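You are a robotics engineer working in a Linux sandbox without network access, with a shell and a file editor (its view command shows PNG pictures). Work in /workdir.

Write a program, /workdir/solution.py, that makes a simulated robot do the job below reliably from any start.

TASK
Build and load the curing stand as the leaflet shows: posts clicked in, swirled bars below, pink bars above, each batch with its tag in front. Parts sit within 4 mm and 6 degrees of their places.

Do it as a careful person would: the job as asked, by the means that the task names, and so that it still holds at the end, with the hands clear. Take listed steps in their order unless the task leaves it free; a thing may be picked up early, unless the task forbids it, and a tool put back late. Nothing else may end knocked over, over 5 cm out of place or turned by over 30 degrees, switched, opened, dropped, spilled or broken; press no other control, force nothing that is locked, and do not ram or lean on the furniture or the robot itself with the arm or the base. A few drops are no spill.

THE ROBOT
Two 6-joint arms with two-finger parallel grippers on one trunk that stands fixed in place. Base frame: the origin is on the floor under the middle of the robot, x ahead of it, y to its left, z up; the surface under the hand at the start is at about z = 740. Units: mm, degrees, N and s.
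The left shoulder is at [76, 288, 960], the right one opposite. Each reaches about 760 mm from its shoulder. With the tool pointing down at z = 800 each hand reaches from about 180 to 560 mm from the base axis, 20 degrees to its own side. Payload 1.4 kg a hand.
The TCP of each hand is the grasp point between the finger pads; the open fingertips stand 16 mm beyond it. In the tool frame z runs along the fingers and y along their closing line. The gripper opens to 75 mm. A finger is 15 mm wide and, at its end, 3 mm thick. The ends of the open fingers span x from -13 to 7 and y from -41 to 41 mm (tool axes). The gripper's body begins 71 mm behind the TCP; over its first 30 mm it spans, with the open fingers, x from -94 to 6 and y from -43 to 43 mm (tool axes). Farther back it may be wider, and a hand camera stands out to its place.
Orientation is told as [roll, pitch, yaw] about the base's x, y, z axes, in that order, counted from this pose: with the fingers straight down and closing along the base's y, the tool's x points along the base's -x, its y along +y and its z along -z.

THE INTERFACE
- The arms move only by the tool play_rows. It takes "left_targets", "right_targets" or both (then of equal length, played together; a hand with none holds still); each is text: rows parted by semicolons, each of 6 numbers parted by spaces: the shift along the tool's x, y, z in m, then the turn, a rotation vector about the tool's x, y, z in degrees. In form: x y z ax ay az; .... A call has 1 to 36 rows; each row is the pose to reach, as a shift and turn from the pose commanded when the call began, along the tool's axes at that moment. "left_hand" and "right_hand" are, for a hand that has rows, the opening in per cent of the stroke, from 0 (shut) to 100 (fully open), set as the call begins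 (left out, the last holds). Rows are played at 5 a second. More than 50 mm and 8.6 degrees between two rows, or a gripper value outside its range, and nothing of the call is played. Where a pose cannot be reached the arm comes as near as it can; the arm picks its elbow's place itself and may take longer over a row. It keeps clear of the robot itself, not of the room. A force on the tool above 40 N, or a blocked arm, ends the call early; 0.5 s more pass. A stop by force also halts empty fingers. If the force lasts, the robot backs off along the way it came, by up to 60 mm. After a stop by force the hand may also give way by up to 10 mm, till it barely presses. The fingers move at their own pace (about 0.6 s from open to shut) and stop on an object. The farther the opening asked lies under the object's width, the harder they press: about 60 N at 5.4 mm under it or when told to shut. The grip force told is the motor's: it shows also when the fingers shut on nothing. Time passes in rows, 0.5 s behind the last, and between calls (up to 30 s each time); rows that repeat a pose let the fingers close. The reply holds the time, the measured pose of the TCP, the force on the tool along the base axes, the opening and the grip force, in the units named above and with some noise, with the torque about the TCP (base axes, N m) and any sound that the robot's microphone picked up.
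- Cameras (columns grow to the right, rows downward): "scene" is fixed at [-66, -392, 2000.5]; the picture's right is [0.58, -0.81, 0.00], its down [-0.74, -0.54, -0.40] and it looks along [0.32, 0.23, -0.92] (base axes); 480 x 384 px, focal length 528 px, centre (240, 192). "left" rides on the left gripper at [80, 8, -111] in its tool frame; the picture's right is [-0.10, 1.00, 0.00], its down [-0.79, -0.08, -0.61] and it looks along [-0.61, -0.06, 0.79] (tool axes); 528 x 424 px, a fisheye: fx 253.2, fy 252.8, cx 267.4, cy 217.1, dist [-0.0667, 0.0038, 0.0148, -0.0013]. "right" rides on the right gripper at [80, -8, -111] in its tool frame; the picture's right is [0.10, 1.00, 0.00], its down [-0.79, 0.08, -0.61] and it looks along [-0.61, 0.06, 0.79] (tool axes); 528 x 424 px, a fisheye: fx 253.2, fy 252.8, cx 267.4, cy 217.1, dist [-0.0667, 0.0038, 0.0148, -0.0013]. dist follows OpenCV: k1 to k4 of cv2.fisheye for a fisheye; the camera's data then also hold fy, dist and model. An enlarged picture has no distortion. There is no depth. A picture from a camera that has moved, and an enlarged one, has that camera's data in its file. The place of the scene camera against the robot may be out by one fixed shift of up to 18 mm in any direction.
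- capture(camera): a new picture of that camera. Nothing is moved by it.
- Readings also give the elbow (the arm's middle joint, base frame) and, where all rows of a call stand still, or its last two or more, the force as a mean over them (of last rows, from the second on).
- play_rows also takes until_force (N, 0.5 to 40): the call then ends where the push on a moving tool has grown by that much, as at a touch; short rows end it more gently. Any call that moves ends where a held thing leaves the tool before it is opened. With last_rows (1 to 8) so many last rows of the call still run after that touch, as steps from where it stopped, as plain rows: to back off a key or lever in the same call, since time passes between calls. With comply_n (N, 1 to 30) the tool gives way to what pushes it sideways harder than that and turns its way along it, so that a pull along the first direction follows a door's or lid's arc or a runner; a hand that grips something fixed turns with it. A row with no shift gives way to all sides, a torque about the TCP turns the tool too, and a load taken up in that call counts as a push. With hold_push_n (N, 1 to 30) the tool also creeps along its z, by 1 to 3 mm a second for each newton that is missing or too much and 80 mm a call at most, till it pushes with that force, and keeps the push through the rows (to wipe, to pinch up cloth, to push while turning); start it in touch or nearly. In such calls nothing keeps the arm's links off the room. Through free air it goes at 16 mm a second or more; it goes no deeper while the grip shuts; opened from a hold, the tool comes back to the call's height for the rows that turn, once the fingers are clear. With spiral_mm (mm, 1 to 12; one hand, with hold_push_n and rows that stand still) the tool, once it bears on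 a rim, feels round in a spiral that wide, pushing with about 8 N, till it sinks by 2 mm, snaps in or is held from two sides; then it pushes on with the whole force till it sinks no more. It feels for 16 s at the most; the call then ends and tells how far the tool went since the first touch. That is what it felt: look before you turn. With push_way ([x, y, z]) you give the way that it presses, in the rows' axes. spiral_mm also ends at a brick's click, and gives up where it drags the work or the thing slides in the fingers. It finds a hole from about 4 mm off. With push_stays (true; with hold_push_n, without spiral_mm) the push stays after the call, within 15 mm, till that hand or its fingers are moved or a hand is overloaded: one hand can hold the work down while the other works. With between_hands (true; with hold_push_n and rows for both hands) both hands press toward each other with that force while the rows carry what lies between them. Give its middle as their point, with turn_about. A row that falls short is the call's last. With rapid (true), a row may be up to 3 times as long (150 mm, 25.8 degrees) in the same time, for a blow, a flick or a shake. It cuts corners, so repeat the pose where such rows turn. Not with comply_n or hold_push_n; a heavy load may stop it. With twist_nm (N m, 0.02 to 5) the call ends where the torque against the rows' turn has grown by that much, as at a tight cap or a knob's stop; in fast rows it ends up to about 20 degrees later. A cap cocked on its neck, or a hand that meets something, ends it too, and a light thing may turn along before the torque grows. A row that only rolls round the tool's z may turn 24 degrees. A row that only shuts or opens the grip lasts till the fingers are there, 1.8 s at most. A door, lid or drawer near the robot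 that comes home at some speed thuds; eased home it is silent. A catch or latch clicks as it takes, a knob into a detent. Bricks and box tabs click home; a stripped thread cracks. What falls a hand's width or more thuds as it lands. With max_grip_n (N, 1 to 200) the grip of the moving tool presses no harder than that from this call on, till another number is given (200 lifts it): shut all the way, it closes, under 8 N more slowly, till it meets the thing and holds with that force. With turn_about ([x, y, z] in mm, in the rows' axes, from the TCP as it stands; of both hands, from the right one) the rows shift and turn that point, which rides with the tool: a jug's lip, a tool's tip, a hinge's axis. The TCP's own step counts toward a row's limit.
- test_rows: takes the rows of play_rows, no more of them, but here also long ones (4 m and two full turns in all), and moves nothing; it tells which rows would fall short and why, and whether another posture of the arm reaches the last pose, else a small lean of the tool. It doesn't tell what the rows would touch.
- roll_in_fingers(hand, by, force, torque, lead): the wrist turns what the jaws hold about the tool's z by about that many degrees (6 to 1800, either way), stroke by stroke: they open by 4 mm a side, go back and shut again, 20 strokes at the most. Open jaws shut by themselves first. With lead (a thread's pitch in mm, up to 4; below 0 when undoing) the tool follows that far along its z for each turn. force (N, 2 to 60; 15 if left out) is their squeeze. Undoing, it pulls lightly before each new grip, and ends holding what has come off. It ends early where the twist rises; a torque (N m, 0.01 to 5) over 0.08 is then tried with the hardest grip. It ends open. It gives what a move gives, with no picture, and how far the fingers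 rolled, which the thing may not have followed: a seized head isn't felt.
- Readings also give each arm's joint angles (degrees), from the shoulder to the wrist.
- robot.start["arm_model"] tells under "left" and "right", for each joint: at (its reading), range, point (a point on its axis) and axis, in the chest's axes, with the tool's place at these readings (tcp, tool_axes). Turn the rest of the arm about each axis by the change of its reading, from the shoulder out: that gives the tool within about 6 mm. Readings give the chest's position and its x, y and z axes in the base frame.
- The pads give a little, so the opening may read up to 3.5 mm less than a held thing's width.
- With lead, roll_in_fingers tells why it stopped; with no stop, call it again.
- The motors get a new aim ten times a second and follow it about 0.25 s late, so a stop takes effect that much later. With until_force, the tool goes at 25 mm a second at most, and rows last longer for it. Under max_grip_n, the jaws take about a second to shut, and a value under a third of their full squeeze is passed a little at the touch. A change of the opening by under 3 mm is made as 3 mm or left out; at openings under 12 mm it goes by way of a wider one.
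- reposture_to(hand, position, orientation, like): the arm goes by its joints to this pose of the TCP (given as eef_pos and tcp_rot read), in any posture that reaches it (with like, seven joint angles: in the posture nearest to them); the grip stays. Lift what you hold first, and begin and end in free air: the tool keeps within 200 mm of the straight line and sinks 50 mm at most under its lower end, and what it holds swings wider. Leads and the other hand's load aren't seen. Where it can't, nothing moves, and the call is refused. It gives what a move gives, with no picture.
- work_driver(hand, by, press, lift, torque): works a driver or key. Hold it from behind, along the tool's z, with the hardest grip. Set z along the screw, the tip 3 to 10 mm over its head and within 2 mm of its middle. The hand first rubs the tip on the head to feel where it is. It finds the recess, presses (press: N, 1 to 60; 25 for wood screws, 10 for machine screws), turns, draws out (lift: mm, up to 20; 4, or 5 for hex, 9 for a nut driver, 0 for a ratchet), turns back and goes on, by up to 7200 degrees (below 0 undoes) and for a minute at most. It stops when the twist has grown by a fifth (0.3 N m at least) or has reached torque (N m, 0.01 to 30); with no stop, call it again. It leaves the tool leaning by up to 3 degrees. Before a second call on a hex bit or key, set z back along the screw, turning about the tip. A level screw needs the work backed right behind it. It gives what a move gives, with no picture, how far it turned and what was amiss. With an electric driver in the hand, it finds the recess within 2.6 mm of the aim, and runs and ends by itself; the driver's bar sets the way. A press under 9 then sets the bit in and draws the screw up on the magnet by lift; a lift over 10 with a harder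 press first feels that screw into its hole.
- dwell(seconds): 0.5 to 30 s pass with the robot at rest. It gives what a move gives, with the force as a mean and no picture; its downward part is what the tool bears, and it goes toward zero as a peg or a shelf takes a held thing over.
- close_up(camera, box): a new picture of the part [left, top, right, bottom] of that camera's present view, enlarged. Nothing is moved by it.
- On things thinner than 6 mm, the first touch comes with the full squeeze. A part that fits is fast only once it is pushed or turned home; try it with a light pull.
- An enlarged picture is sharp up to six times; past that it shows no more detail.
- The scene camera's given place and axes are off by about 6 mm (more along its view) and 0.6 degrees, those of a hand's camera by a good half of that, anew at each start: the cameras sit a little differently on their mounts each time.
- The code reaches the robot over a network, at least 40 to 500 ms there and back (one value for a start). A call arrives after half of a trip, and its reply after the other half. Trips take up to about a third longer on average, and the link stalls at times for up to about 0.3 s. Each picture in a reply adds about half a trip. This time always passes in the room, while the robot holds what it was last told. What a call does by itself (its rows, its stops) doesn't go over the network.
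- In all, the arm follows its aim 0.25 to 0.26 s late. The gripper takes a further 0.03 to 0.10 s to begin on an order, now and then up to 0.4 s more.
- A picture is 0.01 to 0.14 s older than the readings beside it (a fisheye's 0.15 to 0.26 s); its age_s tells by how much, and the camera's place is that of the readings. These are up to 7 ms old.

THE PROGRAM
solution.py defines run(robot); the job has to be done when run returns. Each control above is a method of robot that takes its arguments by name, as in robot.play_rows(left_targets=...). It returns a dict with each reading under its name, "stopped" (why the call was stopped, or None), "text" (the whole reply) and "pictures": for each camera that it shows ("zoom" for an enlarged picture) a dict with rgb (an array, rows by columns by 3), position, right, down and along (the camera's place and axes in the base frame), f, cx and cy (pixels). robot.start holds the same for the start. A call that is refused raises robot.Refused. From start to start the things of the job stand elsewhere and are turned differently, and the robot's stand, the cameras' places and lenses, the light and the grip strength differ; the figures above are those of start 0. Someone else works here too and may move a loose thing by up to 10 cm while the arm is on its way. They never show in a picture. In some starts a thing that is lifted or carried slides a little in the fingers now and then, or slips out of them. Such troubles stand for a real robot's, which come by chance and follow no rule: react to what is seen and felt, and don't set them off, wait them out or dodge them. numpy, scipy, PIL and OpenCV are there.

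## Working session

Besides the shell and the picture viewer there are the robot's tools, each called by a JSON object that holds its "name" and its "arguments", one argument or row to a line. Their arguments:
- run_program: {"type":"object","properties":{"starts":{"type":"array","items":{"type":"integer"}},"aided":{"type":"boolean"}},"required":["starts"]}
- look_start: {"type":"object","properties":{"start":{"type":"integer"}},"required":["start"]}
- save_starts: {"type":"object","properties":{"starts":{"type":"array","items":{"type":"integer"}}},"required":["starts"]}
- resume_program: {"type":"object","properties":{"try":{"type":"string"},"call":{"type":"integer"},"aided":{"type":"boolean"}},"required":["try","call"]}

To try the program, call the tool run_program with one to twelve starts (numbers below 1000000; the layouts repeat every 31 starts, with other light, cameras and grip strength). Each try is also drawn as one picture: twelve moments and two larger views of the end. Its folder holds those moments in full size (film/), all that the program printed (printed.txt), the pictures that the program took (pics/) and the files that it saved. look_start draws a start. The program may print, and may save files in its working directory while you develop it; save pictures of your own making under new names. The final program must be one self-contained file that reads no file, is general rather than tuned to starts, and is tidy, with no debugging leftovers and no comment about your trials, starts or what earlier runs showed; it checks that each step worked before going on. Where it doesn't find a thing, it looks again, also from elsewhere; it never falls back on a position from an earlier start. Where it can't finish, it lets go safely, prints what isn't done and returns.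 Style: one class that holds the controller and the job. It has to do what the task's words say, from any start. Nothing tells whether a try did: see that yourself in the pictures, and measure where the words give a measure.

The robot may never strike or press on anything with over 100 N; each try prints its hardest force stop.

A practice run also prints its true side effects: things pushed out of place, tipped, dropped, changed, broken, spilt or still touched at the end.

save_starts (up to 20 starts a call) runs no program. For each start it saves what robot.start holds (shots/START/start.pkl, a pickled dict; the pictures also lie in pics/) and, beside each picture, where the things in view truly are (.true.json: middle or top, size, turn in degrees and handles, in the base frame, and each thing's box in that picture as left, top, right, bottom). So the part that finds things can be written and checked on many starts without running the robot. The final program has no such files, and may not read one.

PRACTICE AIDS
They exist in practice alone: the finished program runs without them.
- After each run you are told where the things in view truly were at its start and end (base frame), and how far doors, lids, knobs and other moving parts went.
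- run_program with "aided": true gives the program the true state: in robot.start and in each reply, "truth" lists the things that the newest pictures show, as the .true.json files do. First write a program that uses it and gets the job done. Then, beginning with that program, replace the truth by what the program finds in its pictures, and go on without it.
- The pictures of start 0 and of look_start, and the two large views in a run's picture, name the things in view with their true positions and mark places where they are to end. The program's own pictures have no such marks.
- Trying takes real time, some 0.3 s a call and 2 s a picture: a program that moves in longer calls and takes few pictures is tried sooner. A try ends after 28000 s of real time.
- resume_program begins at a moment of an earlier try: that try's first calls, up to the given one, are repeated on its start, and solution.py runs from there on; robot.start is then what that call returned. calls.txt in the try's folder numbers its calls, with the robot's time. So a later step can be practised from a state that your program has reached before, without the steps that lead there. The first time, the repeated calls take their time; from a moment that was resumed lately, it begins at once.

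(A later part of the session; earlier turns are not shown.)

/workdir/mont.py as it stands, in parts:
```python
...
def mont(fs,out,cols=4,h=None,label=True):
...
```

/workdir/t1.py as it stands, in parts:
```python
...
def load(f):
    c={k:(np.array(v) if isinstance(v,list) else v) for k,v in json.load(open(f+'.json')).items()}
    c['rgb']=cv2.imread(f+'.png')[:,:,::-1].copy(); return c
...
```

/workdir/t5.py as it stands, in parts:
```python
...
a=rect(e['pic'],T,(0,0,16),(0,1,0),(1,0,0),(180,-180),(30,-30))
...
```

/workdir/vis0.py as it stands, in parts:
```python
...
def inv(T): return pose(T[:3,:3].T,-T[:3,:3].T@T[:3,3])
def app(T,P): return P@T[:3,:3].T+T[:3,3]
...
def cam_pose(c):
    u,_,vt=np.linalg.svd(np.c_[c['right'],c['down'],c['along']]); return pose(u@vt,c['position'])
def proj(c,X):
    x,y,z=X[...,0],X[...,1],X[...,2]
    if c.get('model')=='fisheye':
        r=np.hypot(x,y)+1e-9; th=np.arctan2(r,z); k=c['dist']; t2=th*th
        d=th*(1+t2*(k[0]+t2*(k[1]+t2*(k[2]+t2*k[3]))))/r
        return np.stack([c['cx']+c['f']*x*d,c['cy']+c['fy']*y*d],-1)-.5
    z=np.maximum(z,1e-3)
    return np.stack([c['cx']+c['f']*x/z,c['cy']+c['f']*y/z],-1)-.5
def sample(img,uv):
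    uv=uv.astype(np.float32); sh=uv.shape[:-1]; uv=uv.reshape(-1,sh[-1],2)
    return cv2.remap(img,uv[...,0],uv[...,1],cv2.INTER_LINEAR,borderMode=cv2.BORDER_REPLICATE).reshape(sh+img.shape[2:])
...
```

```bash
cd /workdir && cat t1.py && cat t3.py && cat t5.py && cat solution.py && cat mont.py && ls runs
```

```text
import cv2, json, numpy as np
from scipy.optimize import least_squares
from lib0 import *
def load(f):
    c={k:(np.array(v) if isinstance(v,list) else v) for k,v in json.load(open(f+'.json')).items()}
    c['rgb']=cv2.imread(f+'.png')[:,:,::-1].copy(); return c
if __name__=='__main__':
    c=load('runs/003_start0/pics/004_zoom')
    uv=(np.array([(1113,321),(1885,407),(1784,617),(1179,566)])-[1056,0]+.5)*528/848
    def pts(p,X): return Rot.from_rotvec(p[:3]).apply(X)+p[3:6]
    def res(p):
        W=p[6]; X=np.array([[-W/2,-170,0],[-W/2,170,0],[W/2,170,0],[W/2,-170,0]])
        return (project(c,pts(p,X))-uv).ravel()
    r=least_squares(res,[0,0,0,415,-118,757,115]); print(np.degrees(r.x[:3]),r.x[3:],r.fun)
    s=5
    y,x=np.meshgrid(np.arange(180,-180,-1/s),np.arange(70,-90,-1/s))
    u=project(c,pts(r.x,np.c_[x.ravel(),y.ravel(),0*x.ravel()])).reshape(*x.shape,2).astype('f')-.5
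    im=cv2.remap(c['rgb'][:,:,::-1],u[...,0],u[...,1],cv2.INTER_CUBIC)
    for v in range(-180,180,10):
        X=int((180-v)*s); cv2.line(im,(X,0),(X,im.shape[0]),(255,0,0) if v%50==0 else (255,200,100),1); cv2.putText(im,str(v),(X+2,12),0,.4,(0,0,255))
    for v in range(-90,70,10):
        X=int((70-v)*s); cv2.line(im,(0,X),(im.shape[1],X),(255,0,0) if v%50==0 else (255,200,100),1); cv2.putText(im,str(v),(2,X-2),0,.4,(0,0,255))
    cv2.imwrite('v/a.png',im)
import pickle
from vis0 import *
from scipy.optimize import least_squares
np.set_printoptions(precision=2,suppress=True,linewidth=200)
D0=dict(W=56.5,Wi=43.5,Li=136,dv=8,pitch=48,zd=16.5,sx=22,sw=6,zs=7,hx=74.5,hy=33,zh=17,lx=65.5,lw=2.2,ly=26,ox=44,oy=156.5,r=4.3,H=17,L=170)
def shelf(D,top=False,step=4):
    g=type('G',(),D); S=[]
    def seg(a,b,out,n,w=1):
        a,b=np.array(a,float),np.array(b,float); t=(np.arange(n)+.5)/n
        S.append(np.c_[a+t[:,None]*(b-a),np.tile(out,(n,1)),np.tile((b-a)/np.linalg.norm(b-a),(n,1)),np.full(n,w)])
    for s in (-1,1):
        seg((g.W,s*2,g.H),(g.W,s*168,g.H),(1,0,0),40)
        seg((-g.W,s*36,g.H),(-g.W,s*168,g.H),(-1,0,0),32)
        if not top: seg((-54,s*g.L,g.H),(54,s*g.L,g.H),(0,s,0),27)
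        if not top: seg((-41,s*g.Li,g.H),(41,s*g.Li,g.H),(0,-s,0),20)
        seg((-g.hx+2,s*g.hy,g.zh),(-59,s*g.hy,g.zh),(0,s,0),4)
        seg((-g.lx+s*g.lw,-24,g.zh),(-g.lx+s*g.lw,24,g.zh),(-s,0,0),12)
        seg((-g.lx-1,s*g.ly,g.zh),(-g.lx+1,s*g.ly,g.zh),(0,-s,0),2)
        for k in range(6):
            y=(k-2.5)*g.pitch
            seg((s*g.Wi,y-13,g.H),(s*g.Wi,y+13,g.H),(-s,0,0),6)
            for t in (-1,1): seg((s*g.sx+t*g.sw,y-10,g.zs),(s*g.sx+t*g.sw,y+10,g.zs),(t,0,0),4)
        for k in range(-2,3):
            for a,b in ((-41,-33),(-12,12),(33,41)): seg((a,k*g.pitch+s*g.dv,g.zd),(b,k*g.pitch+s*g.dv,g.zd),(0,s,0),(b-a)//4)
        for t in (-1,1):
            a=np.arange(10)*np.pi/5; n=np.c_[np.cos(a),np.sin(a),0*a]
            S.append(np.c_[[t*g.ox,s*g.oy,g.H]+g.r*n,-n,-n[:,1],n[:,0],0*a,1+0*a])
    seg((-g.hx,-31,g.zh),(-g.hx,31,g.zh),(-1,0,0),15)
    return np.vstack(S)
BOX=[((s*50-6.5,-136,0),(s*50+6.5,136,17)) for s in(-1,1)]+[((-56.5,s*153-17,0),(56.5,s*153+17,17)) for s in(-1,1)]+[((-43.5,k*48-8,7),(43.5,k*48+8,16)) for k in range(-2,3)]
def measure(c,F,T,S,rad):
    X=app(T,S[:,:3]); u=proj(c,X); t=proj(c,X+S[:,6:9]@T[:3,:3].T*.1)-u; o=proj(c,X+S[:,3:6]@T[:3,:3].T*.1)-u
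    t/=np.linalg.norm(t,axis=1)[:,None]+1e-12; n=np.c_[-t[:,1],t[:,0]]; n*=np.sign((n*o).sum(1))[:,None]
    s=np.arange(-rad-1,rad+1.01,.5)
    pr=sum(sample(F,(u+k*t)[:,None]+s[None,:,None]*n[:,None]) for k in(-1,0,1))/3
    g=pr[:,:-2]-pr[:,2:]; s=s[1:-1]
    i=np.argmax((g*np.exp(-.5*(s/rad)**2))[:,1:-1],1)+1; r=np.arange(len(i)); a,b,d=g[r,i-1],g[r,i],g[r,i+1]
    off=s[i]+.5*np.clip(.5*(a-d)/np.minimum(a-2*b+d,-1e-6),-1,1)
    H,W=F.shape; good=(b>6)&(u>3).all(1)&(u<[W-4,H-4]).all(1)&(X[:,2]>10)
    return u+n*off[:,None],n,good
def feat(c):
    I=cv2.GaussianBlur(c['rgb'].astype(np.float32),(0,0),.6); return 1.2*I[...,0]+.3*I[...,1]-I[...,2]
def fit(c,F,T,S,rads=(10,8,5,3,2,2),boxes=BOX):
    for rad in rads:
        m,n,good=measure(c,F,T,S,rad); good&=~hidden(S[:,:3],inv(T)[:3,3],boxes)
        f=lambda v:((proj(c,app(T@twist(v),S[good,:3]))-m[good])*n[good]).sum(1)
        r=least_squares(f,np.zeros(6),loss='cauchy',f_scale=rad/4); T=T@twist(r.x)
    return T,m,n,good,r.fun
def coarse(c,F,T,S):
    best=(-1e9,); Fb=cv2.GaussianBlur(F,(0,0),c['f']/200)
    S=S[::3]; g=np.arange(-36,37,3.); sh=np.stack(np.meshgrid(g,g,[0]),-1).reshape(-1,1,3)
    for yaw in range(-6,7,2):
        P=S[:,:3]@rz(yaw).T; O=S[:,3:6]@rz(yaw).T
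        a=sample(Fb,proj(c,app(T,P+sh-2*O)))-sample(Fb,proj(c,app(T,P+sh+2*O)))
        sc=np.clip(a,-40,40).sum(1); i=sc.argmax()
        if sc[i]>best[0]: best=(sc[i],T@pose(rz(yaw),sh[i,0]))
    return best[1]
if __name__=='__main__':
    log=pickle.load(open('runs/006_start0/log.pkl','rb'))
    B=pose(rz(-2),(408,-118,740))@pose(p=(9,0,0)); G=pose(rz(-3),(243,-127,740))@pose(p=(9,0,0))
    S=shelf(D0); out=[]
    for e in log:
        h=e['h']; c=e['pic']; F=feat(c); C=cam_pose(c)
        O,SS=(G,shelf(D0,True)) if e['cmd'][0][0]<320 else (B,S)
        T=coarse(c,F,inv(C)@O,SS); T,m,n,good,res=fit(c,F,T,SS)
        Ct=O@inv(T); tool=pose(Rot.from_euler('xyz',e[h+'_tcp_rot'],degrees=True).as_matrix()@DOWN,e[h+'_eef_pos'])
        mount=inv(tool)@C; tt=Ct@inv(mount); e['true']=tt; e['read']=tool; e['T']=T; e['top']=O is G
        if e['tag']=='big':
            s=f"{h[0]} {e['cmd'][0]} {good.sum()} {np.median(abs(res)):.2f} dp {tt[:3,3]-tool[:3,3]} dr {Rot.from_matrix(tt[:3,:3]@tool[:3,:3].T).as_rotvec(degrees=True)} q {ik(h,tool).round(0)} dq {ik(h,tt)-ik(h,tool)}"
            z=e['zoom']; Tz,m2,n2,g2,r2=fit(z,feat(z),inv(cam_pose(z))@C@T,SS,(6,4,3,3)); e['Tz']=Tz
            print(s,'| z',g2.sum(),untwist(inv(mount@T)@mount@Tz)[:3]); 
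            im=cv2.resize(c['rgb'][:,:,::-1],None,fx=1,fy=1).copy()
            for p in proj(c,app(T,SS[good,:3])): im[int(p[1]+.5),int(p[0]+.5)]=(255,0,0)
            out.append(im)
    pickle.dump(log,open('log6.pkl','wb'))
    from mont import mont; mont(out[:12],'v/a.png',4)
from t3 import *
log=pickle.load(open('log6.pkl','rb'))
def jac(h,q):
    T=fk(h,q); J=np.zeros((6,6))
    for j in range(6):
        T2=fk(h,q+1e-3*np.eye(6)[j]); J[:3,j]=(T2[:3,3]-T[:3,3])/1000; J[3:,j]=Rot.from_matrix(T2[:3,:3]@T[:3,:3].T).as_rotvec()
    return J/np.radians(1e-3)
for h in SIDE:
    E=[e for e in log if e['h']==h]
    e=np.array([ik(h,pose(x['cmd'][1],x['cmd'][0]))-ik(h,x['read']) for x in E])
    tau=np.array([-jac(h,ik(h,x['read'])).T@np.r_[x[h+'_wrist_force'],x[h+'_wrist_torque']] for x in E])
    for j in range(6):
        p=np.polyfit(np.radians(e[:,j]),tau[:,j],1); print(h,j,p,np.std(np.polyval(p,np.radians(e[:,j]))-tau[:,j]).round(3),e[:,j].min().round(2),e[:,j].max().round(2))
# rack frame views
B=pose(rz(-2),(408,-118,740))@pose(p=(9,0,0))
E=[e for e in log if e['tag']=='big']
RK=pose(rz(-4),(529,-103,740))
def rect(c,Tc,origin,ax,ay,xs,ys,s=5):
    X,Y=np.meshgrid(np.arange(xs[0],xs[1],np.sign(xs[1]-xs[0])/s),np.arange(ys[0],ys[1],np.sign(ys[1]-ys[0])/s))
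    P=np.array(origin)+X[...,None]*np.array(ax)+Y[...,None]*np.array(ay)
    im=sample(c['rgb'][:,:,::-1],proj(c,app(Tc,P))).copy()
    for v in range(min(xs),max(xs),10):
        x=int(abs(v-xs[0])*s); cv2.line(im,(x,0),(x,im.shape[0]),(255,120,0) if v%50==0 else (200,200,150),1); cv2.putText(im,str(v),(x+2,12),0,.4,(0,255,255))
    for v in range(min(ys),max(ys),10):
        x=int(abs(v-ys[0])*s); cv2.line(im,(0,x),(im.shape[1],x),(255,120,0) if v%50==0 else (200,200,150),1); cv2.putText(im,str(v),(2,x-2),0,.4,(0,255,255))
    return im
e=E[9]; T=e['T']@inv(B)@RK
a=rect(e['pic'],T,(0,0,16),(0,1,0),(1,0,0),(180,-180),(30,-30))
e=E[3]; T=e['T']@inv(B)@RK
b=rect(e['pic'],T,(0,0,0),(0,1,0),(0,0,1),(180,-180),(140,-10))
cv2.imwrite('v/a.png',np.vstack([a,b]))
import sys, os
sys.path.insert(0,'/workdir')
from ctl0 import *
def run(robot):
    c=C(robot); log=[]
    T=robot.start['truth']
    if isinstance(T,dict): T=T['things']
    xs,yc,_=[t for t in T if t['name'].startswith('bottom')][0]['centre']
    def shot(h,tag,zoom=None):
        r=robot.capture(camera=h); e=dict(h=h,tag=tag,read=c.read(h),pic=r['pictures'][h],opening=c.last[h+'_opening'])
        if zoom: e['zoom']=robot.close_up(camera=h,box=zoom)['pictures']['zoom']
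        log.append(e)
    def reach(h,p,yaw,tilt):
        p=np.array(p,float)
        while not ok(h,tp(p,yaw,tilt),42): p[:2]+=5*(np.array([300,300*SIDE[h]])-p[:2])/np.linalg.norm(np.array([300,300*SIDE[h]])-p[:2])
        c.go(h,tp(p,yaw,tilt),step=45,hold=2)
    for h in SIDE:
        s=SIDE[h]
        reach(h,(xs-70,yc+s*260,930),0,0); shot(h,'a',[170,130,370,290])
    for h in SIDE:
        s=SIDE[h]
        reach(h,(xs+70,yc+s*260,890),0,5); shot(h,'b')
        reach(h,(xs+60,yc+s*230,890),-s*80,5); shot(h,'c')
        reach(h,(xs+50,yc+s*90,900),0,25); shot(h,'d')
        reach(h,(330,s*330,950),0,0)
    pickle.dump((log,c.hist),open('log.pkl','wb'))
import cv2, numpy as np, glob, sys
def mont(fs,out,cols=4,h=None,label=True):
    ims=[cv2.imread(f) if isinstance(f,str) else f for f in fs]
    H=h or max(i.shape[0] for i in ims)
    ims=[cv2.resize(i,(int(i.shape[1]*H/i.shape[0]),H),interpolation=cv2.INTER_CUBIC if H>i.shape[0] else cv2.INTER_AREA) for i in ims]
    W=max(i.shape[1] for i in ims)
    rows=(len(ims)+cols-1)//cols
    o=np.zeros((rows*H,min(cols,len(ims))*W,3),np.uint8)
    for k,i in enumerate(ims):
        i=i.copy()
        if label and isinstance(fs[k],str): cv2.putText(i,fs[k].split('/')[-1][:-4],(4,16),0,0.5,(0,255,255),1)
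        o[k//cols*H:k//cols*H+H,k%cols*W:k%cols*W+i.shape[1]]=i
    cv2.imwrite(out,o)
if __name__=='__main__':
    out=sys.argv[1]; cols=int(sys.argv[2]); h=int(sys.argv[3])
    mont(sys.argv[4:],out,cols,h or None)
002_start9
003_start0
004_start2
004_start3
004_start7
005_start2
005_start3
006_start0
007_start0
008_start0
009_start0
010_start0
010_start1
010_start2
010_start3
010_start4
010_start5
010_start6
010_start7
010_start8
010_start9
```

```bash
cd /workdir && cat > v1.py <<'E'
import pickle,cv2,numpy as np,sys
from mont import mont
s=sys.argv[1]
log,hist=pickle.load(open(f'runs/010_start{s}/log.pkl','rb'))
mont([e['pic']['rgb'][:,:,::-1].copy() for e in log],'v/a.png',4)
print([(e['h'],e['tag']) for e in log])
E
python3 v1.py 0; ls shots/0 shots/0/pics; python3 -c "
import json;d=json.load(open('shots/0/pics/000_scene.true.json'));print(json.dumps(d)[:3500])"
```

```text
[('left', 'a'), ('right', 'a'), ('left', 'b'), ('left', 'c'), ('left', 'd'), ('right', 'b'), ('right', 'c'), ('right', 'd')]
shots/0:
pics
start.pkl

shots/0/pics:
000_left.json
000_left.png
000_left.true.json
000_right.json
000_right.png
000_right.true.json
000_scene.json
000_scene.png
000_scene.true.json
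{"time_s": 0.0, "things": [{"name": "bottom slatted shelf", "centre": [408.0, -118.0, 748.0], "size": [340.0, 131.0, 17.0], "yaw": -92.0, "tilt": 0, "foot_top_z": [740.0, 757.0], "box": [191, 141, 322, 249]}, {"name": "green-ended shelf", "centre": [243.0, -127.0, 748.0], "size": [340.0, 131.0, 17.0], "yaw": -93.0, "tilt": 0, "foot_top_z": [740.0, 757.0], "box": [154, 187, 289, 305]}, {"name": "swirled soap bar", "centre": [209.0, 144.0, 770.0], "size": [83.0, 60.0, 28.0], "yaw": -111.0, "tilt": 90, "foot_top_z": [740.0, 800.0], "box": [110, 174, 139, 213]}, {"name": "swirled soap bar", "centre": [273.0, 133.0, 770.0], "size": [83.0, 60.0, 28.0], "yaw": -90.0, "tilt": 90, "foot_top_z": [740.0, 800.0], "box": [127, 161, 161, 195]}, {"name": "swirled soap bar", "centre": [337.0, 144.0, 770.0], "size": [83.0, 60.0, 28.0], "yaw": -81.0, "tilt": 90, "foot_top_z": [740.0, 800.0], "box": [139, 142, 174, 173]}, {"name": "swirled soap bar", "centre": [403.0, 133.0, 770.0], "size": [83.0, 60.0, 28.0], "yaw": -92.0, "tilt": 90, "foot_top_z": [740.0, 800.0], "box": [160, 130, 192, 159]}, {"name": "swirled soap bar", "centre": [458.0, 150.0, 770.0], "size": [83.0, 60.0, 28.0], "yaw": -94.0, "tilt": 90, "foot_top_z": [740.0, 800.0], "box": [176, 120, 199, 142]}, {"name": "swirled soap bar", "centre": [528.0, 144.0, 770.0], "size": [83.0, 60.0, 28.0], "yaw": -86.0, "tilt": 90, "foot_top_z": [740.0, 800.0], "box": [189, 93, 217, 124]}, {"name": "batch tag", "centre": [538.0, 32.0, 764.0], "size": [50.0, 3.0, 36.0], "yaw": -94.0, "tilt": 0, "foot_top_z": [746.0, 782.0], "box": [229, 119, 244, 135]}, {"name": "rose clay soap bar", "centre": [210.0, -376.0, 770.0], "size": [83.0, 60.0, 28.0], "yaw": -106.0, "tilt": 90, "foot_top_z": [740.0, 800.0], "box": [278, 295, 312, 335]}, {"name": "rose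 clay soap bar", "centre": [267.0, -377.0, 770.0], "size": [83.0, 60.0, 28.0], "yaw": -90.0, "tilt": 90, "foot_top_z": [740.0, 800.0], "box": [290, 278, 328, 313]}, {"name": "rose clay soap bar", "centre": [330.0, -396.0, 770.0], "size": [83.0, 60.0, 28.0], "yaw": -94.0, "tilt": 90, "foot_top_z": [740.0, 800.0], "box": [311, 261, 349, 297]}, {"name": "rose clay soap bar", "centre": [389.0, -393.0, 770.0], "size": [83.0, 60.0, 28.0], "yaw": -95.0, "tilt": 90, "foot_top_z": [740.0, 800.0], "box": [323, 241, 361, 277]}, {"name": "rose clay soap bar", "centre": [450.0, -371.0, 770.0], "size": [83.0, 60.0, 28.0], "yaw": -70.0, "tilt": 90, "foot_top_z": [740.0, 800.0], "box": [328, 222, 367, 248]}, {"name": "rose clay soap bar", "centre": [523.0, -404.0, 770.0], "size": [83.0, 60.0, 28.0], "yaw": -102.0, "tilt": 90, "foot_top_z": [740.0, 800.0], "box": [356, 201, 392, 239]}, {"name": "batch tag", "centre": [520.0, -238.0, 764.0], "size": [50.0, 3.0, 36.0], "yaw": -94.0, "tilt": 0, "foot_top_z": [746.0, 782.0], "box": [309, 177, 326, 193]}]}
```

View /workdir/v/a.png

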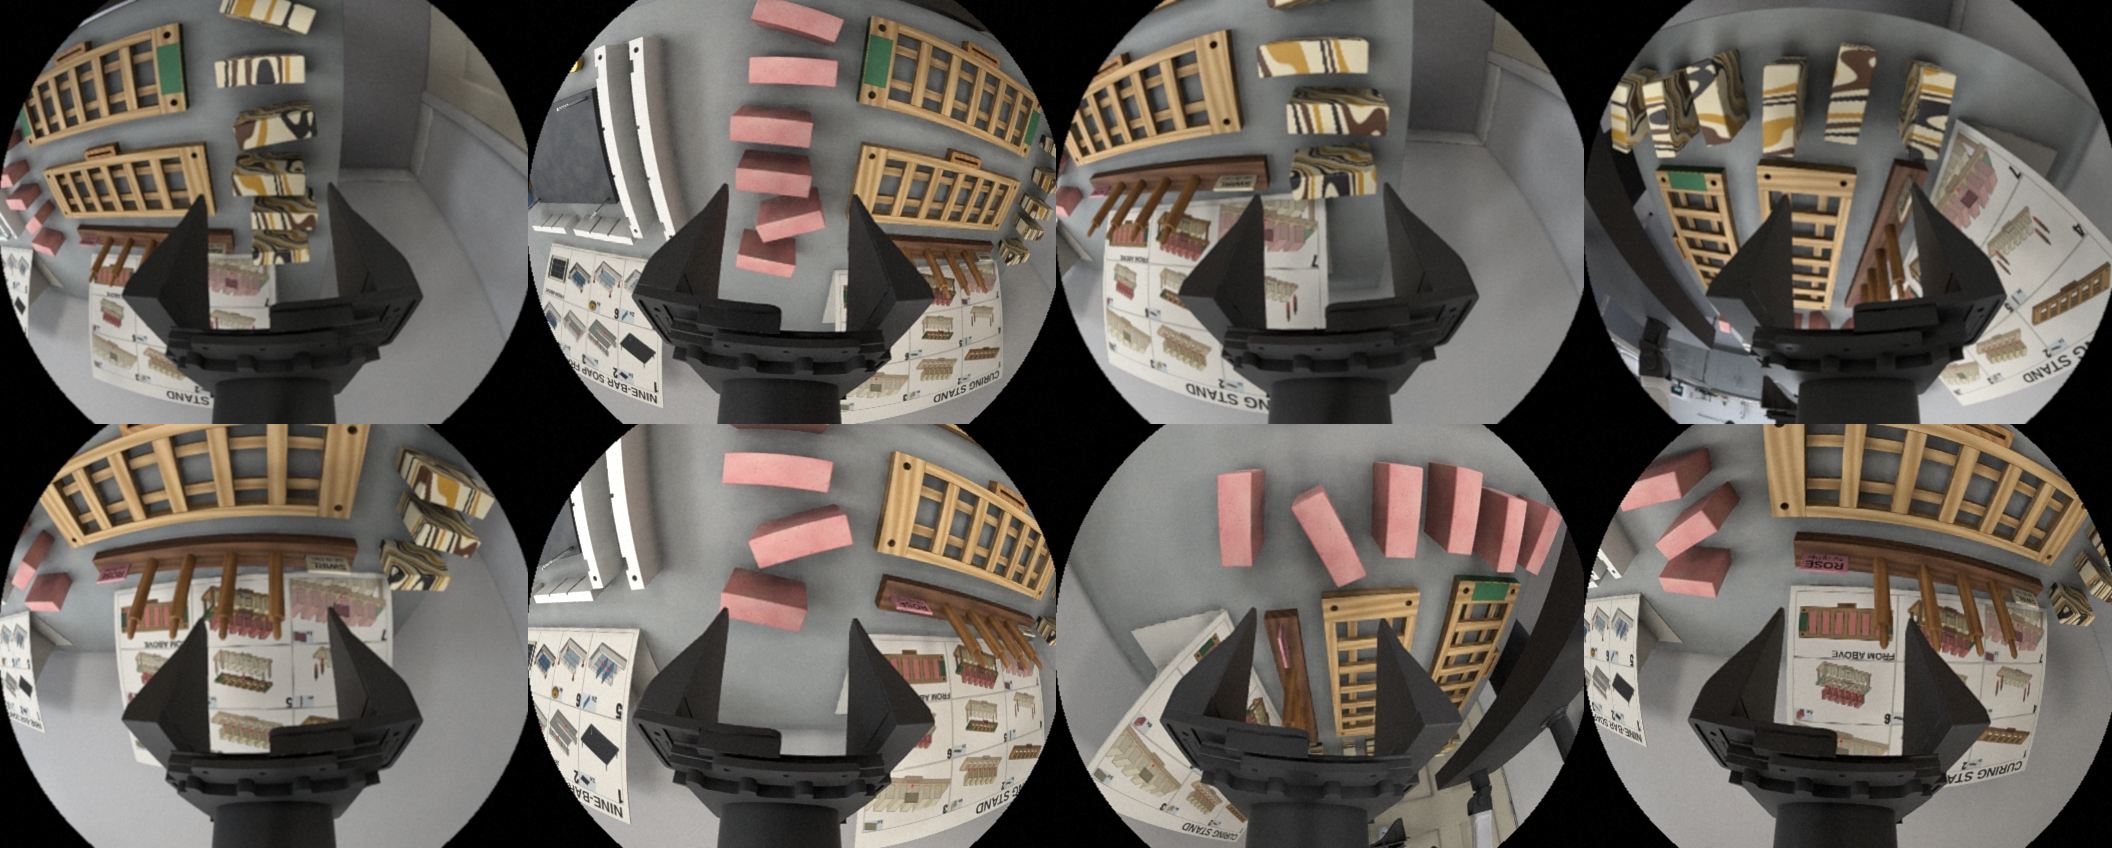

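View /workdir/start0/pics/000_scene.png

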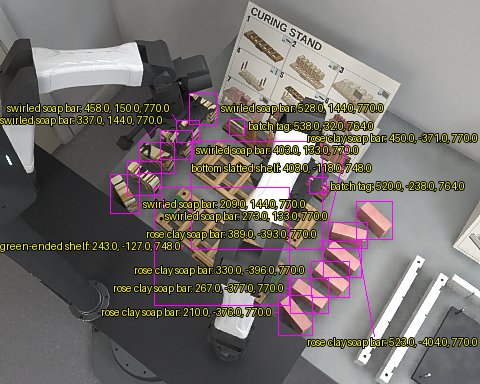

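```bash
cd /workdir && cat > v1.py <<'E'
import pickle,cv2,numpy as np,sys
from mont import mont
ims=[]
for s in range(10):
    log,hist=pickle.load(open(f'runs/010_start{s}/log.pkl','rb'))
    ims+=[log[i]['pic']['rgb'][:,:,::-1].copy() for i in map(int,sys.argv[1:])]
mont(ims,'v/a.png',5,320)
E
python3 v1.py 0 7; cat > v2.py <<'E'
import pickle,numpy as np
np.set_printoptions(precision=2,suppress=True,linewidth=200)
for s in range(10):
    log,hist=pickle.load(open(f'runs/010_start{s}/log.pkl','rb'))
    for h in('left','right'):
        H=[x for x in hist if x['h']==h]
        e=np.array([x['qc']-x['q'] for x in H]); sg=np.array([x['sg'] for x in H]); dq=np.array([x['qd']-x['q0'] for x in H])
        b=[];m=[]
        for j in range(6):
            p=e[(sg[:,j]>0)&(dq[:,j]>2),j]; n=e[(sg[:,j]<0)&(dq[:,j]<-2),j]
            b.append((np.mean(p)-np.mean(n))/2 if len(p) and len(n) else np.nan); m.append((np.mean(p)+np.mean(n))/2 if len(p) and len(n) else np.nan)
        print(s,h[0],np.array(b),np.array(m))
E
python3 v2.py
```

```text
0 l [0.37 1.27 0.98 0.77 0.55 0.74] [ 0.04  0.13 -0.1  -0.15  0.11  0.02]
0 r [0.36 1.12 0.71 0.49 0.5  0.6 ] [-0.05 -0.15 -0.08  0.    0.08  0.03]
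1 l [0.36 1.31 0.97 0.48 0.5  0.54] [-0.02 -0.37  0.09 -0.05  0.15 -0.02]
1 r [0.42 1.01 0.47 0.62 0.83 0.59] [ 0.05  0.05 -0.14  0.17 -0.12 -0.04]
2 l [0.24 1.19 0.58 0.46 0.68 0.61] [-0.08 -0.25  0.01  0.06 -0.07  0.03]
2 r [0.41 1.54 1.06 0.34 0.61 0.82] [ 0.07 -0.04 -0.51 -0.23 -0.17 -0.11]
3 l [0.36 1.08 0.72 0.51 0.57 0.41] [-0.03  0.06 -0.25 -0.02  0.06 -0.06]
3 r [0.28 1.39 0.87 0.71 0.58 0.67] [ 0.06 -0.16 -0.15 -0.16 -0.26 -0.2 ]
4 l [0.35 1.14 0.82 0.64 0.72 0.66] [-0.03 -0.21 -0.15 -0.03  0.09  0.09]
4 r [0.26 1.42 1.12 0.47 0.66 0.61] [ 0.05  0.08 -0.44  0.1  -0.04  0.16]
5 l [0.24 1.31 0.89 0.58 0.7  0.54] [-0.02  0.16 -0.49  0.16  0.05  0.02]
5 r [0.35 1.34 0.95 0.73 0.73 0.69] [-0.03 -0.04 -0.16 -0.08 -0.12 -0.08]
6 l [0.35 1.32 0.7  0.58 0.6  0.49] [-0.07 -0.19  0.04 -0.05  0.23  0.06]
6 r [0.25 1.25 0.72 0.57 0.43 0.34] [ 0.11 -0.27  0.12 -0.16 -0.05  0.03]
7 l [0.48 1.15 0.81 0.85 0.51 0.75] [-0.02 -0.22  0.12 -0.31  0.12  0.17]
7 r [0.42 1.36 1.05 0.59 0.63 0.5 ] [-0.08  0.06 -0.18 -0.17  0.02  0.08]
8 l [0.32 1.31 1.   0.61 0.45 0.58] [ 0.05  0.01 -0.22 -0.14  0.09  0.02]
8 r [0.46 1.25 0.85 0.43 0.54 0.63] [ 0.03 -0.14  0.14 -0.05 -0.2   0.07]
9 l [0.31 0.8  0.35  nan 0.63 0.63] [-0.02 -0.17  0.49   nan  0.04 -0.07]
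9 r [0.36 1.43 1.14 0.63 0.63 0.56] [-0.06  0.16 -0.58 -0.04  0.02  0.13]
```

View /workdir/v/a.png

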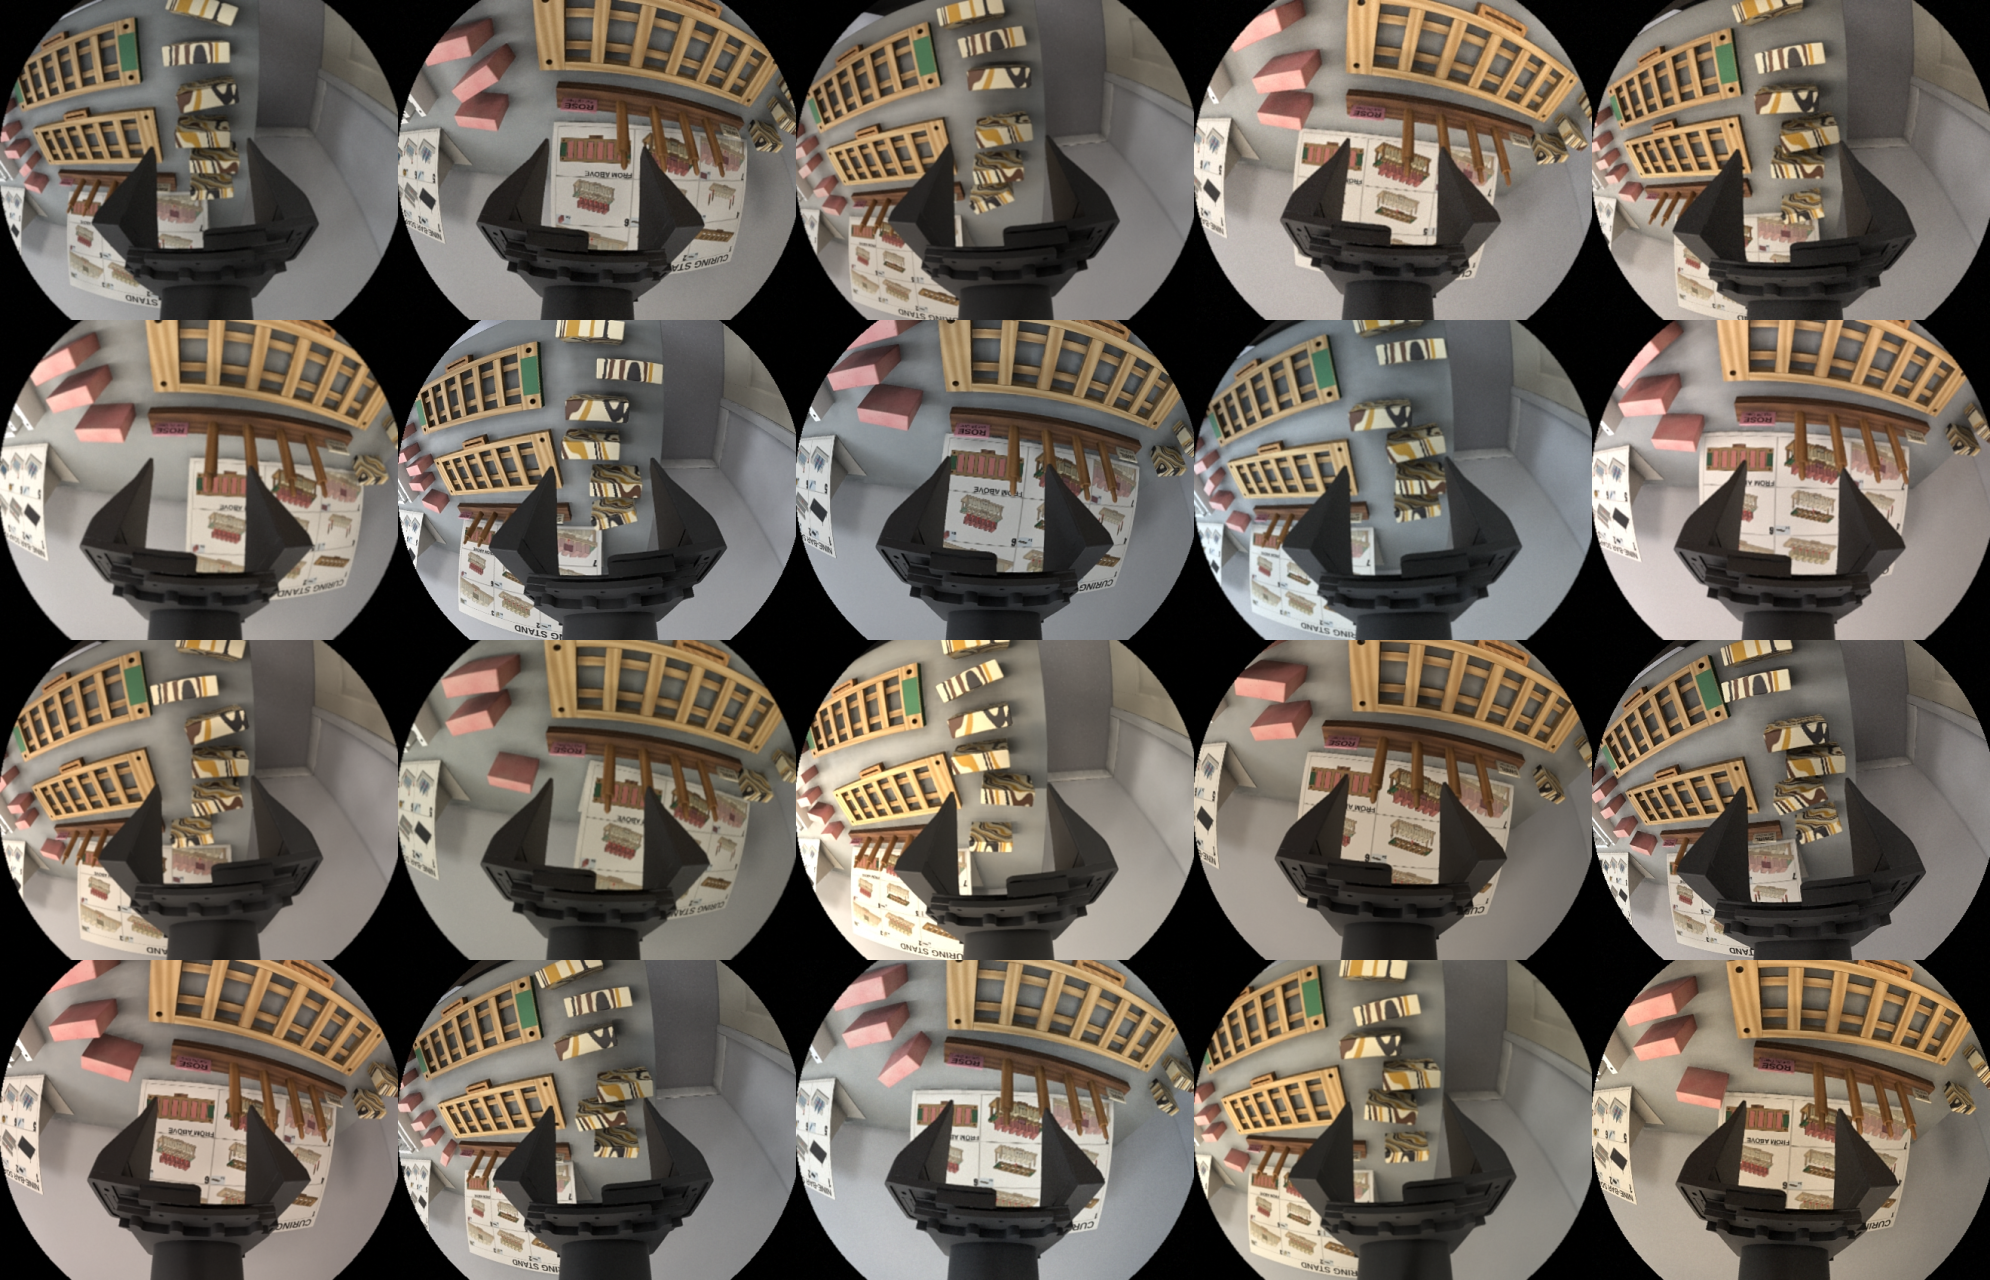

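```bash
cd /workdir && python3 t5.py | head -12; cat > v3.py <<'E'
import pickle,cv2,numpy as np,sys
from vis0 import *
from mont import mont
np.set_printoptions(precision=3,suppress=True,linewidth=200)
def rect(c,Tc,origin,ax,ay,xs,ys,s=5,g=10):
    X,Y=np.meshgrid(np.arange(xs[0],xs[1],np.sign(xs[1]-xs[0])/s),np.arange(ys[0],ys[1],np.sign(ys[1]-ys[0])/s))
    P=np.array(origin)+X[...,None]*np.array(ax)+Y[...,None]*np.array(ay)
    im=sample(c['rgb'][:,:,::-1],proj(c,app(Tc,P))).copy()
    im=(255*(im/255)**.6).astype(np.uint8)
    for v in range(min(xs),max(xs),g):
        x=int(abs(v-xs[0])*s); cv2.line(im,(x,0),(x,im.shape[0]),(255,120,0) if v%50==0 else (200,200,150),1); cv2.putText(im,str(v),(x+2,12),0,.4,(0,0,255))
    for v in range(min(ys),max(ys),g):
        x=int(abs(v-ys[0])*s); cv2.line(im,(0,x),(im.shape[1],x),(255,120,0) if v%50==0 else (200,200,150),1); cv2.putText(im,str(v),(2,x-2),0,.4,(0,0,255))
    return im
if __name__=='__main__':
    ims=[]
    for s in (1,7):
        log,hist=pickle.load(open(f'runs/010_start{s}/log.pkl','rb'))
        e=log[1]; M=inv(e['read'])@cam_pose(e['pic']); print(M, e['zoom']['rgb'].shape, e['zoom']['f'],e['zoom']['cx'],e['zoom']['cy'])
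        ims.append(rect(e['pic'],inv(M),(7,0,0),(0,1,0),(0,0,1),(-80,80),(30,-110),5))
        ims.append(e['zoom']['rgb'][:,:,::-1].copy())
    mont(ims,'v/a.png',2,700)
E
python3 v3.py
```

```text
left 0 [32.5   0.05] 0.391 -0.22 0.46
left 1 [-43.29  -0.01] 0.721 -0.98 1.41
left 2 [131.4   -0.15] 0.688 -1.73 0.66
left 3 [-40.28  -1.7 ] 1.346 -1.15 1.01
left 4 [-3.49  0.02] 0.12 -0.69 0.84
left 5 [13.27  0.21] 0.218 -1.04 0.76
right 0 [54.7   0.05] 0.224 -0.55 0.44
right 1 [-13.39  -0.18] 0.814 -1.66 1.37
right 2 [132.91   0.14] 0.663 -1.39 0.95
right 3 [-96.12  -0.33] 0.934 -0.88 0.94
right 4 [-0.24  0.08] 0.159 -0.98 0.87
right 5 [15.01 -0.04] 0.124 -0.65 0.83
[[   0.096   -0.786   -0.611   80.029]
 [   0.995    0.076    0.06    -8.314]
 [  -0.001   -0.614    0.789 -110.786]
 [   0.       0.       0.       1.   ]] (528, 528, 3) 592.3 255.8 284.4
[[   0.099   -0.786   -0.611   79.686]
 [   0.995    0.078    0.062   -7.557]
 [  -0.001   -0.614    0.79  -111.096]
 [   0.       0.       0.       1.   ]] (528, 528, 3) 592.3 255.8 284.4
```

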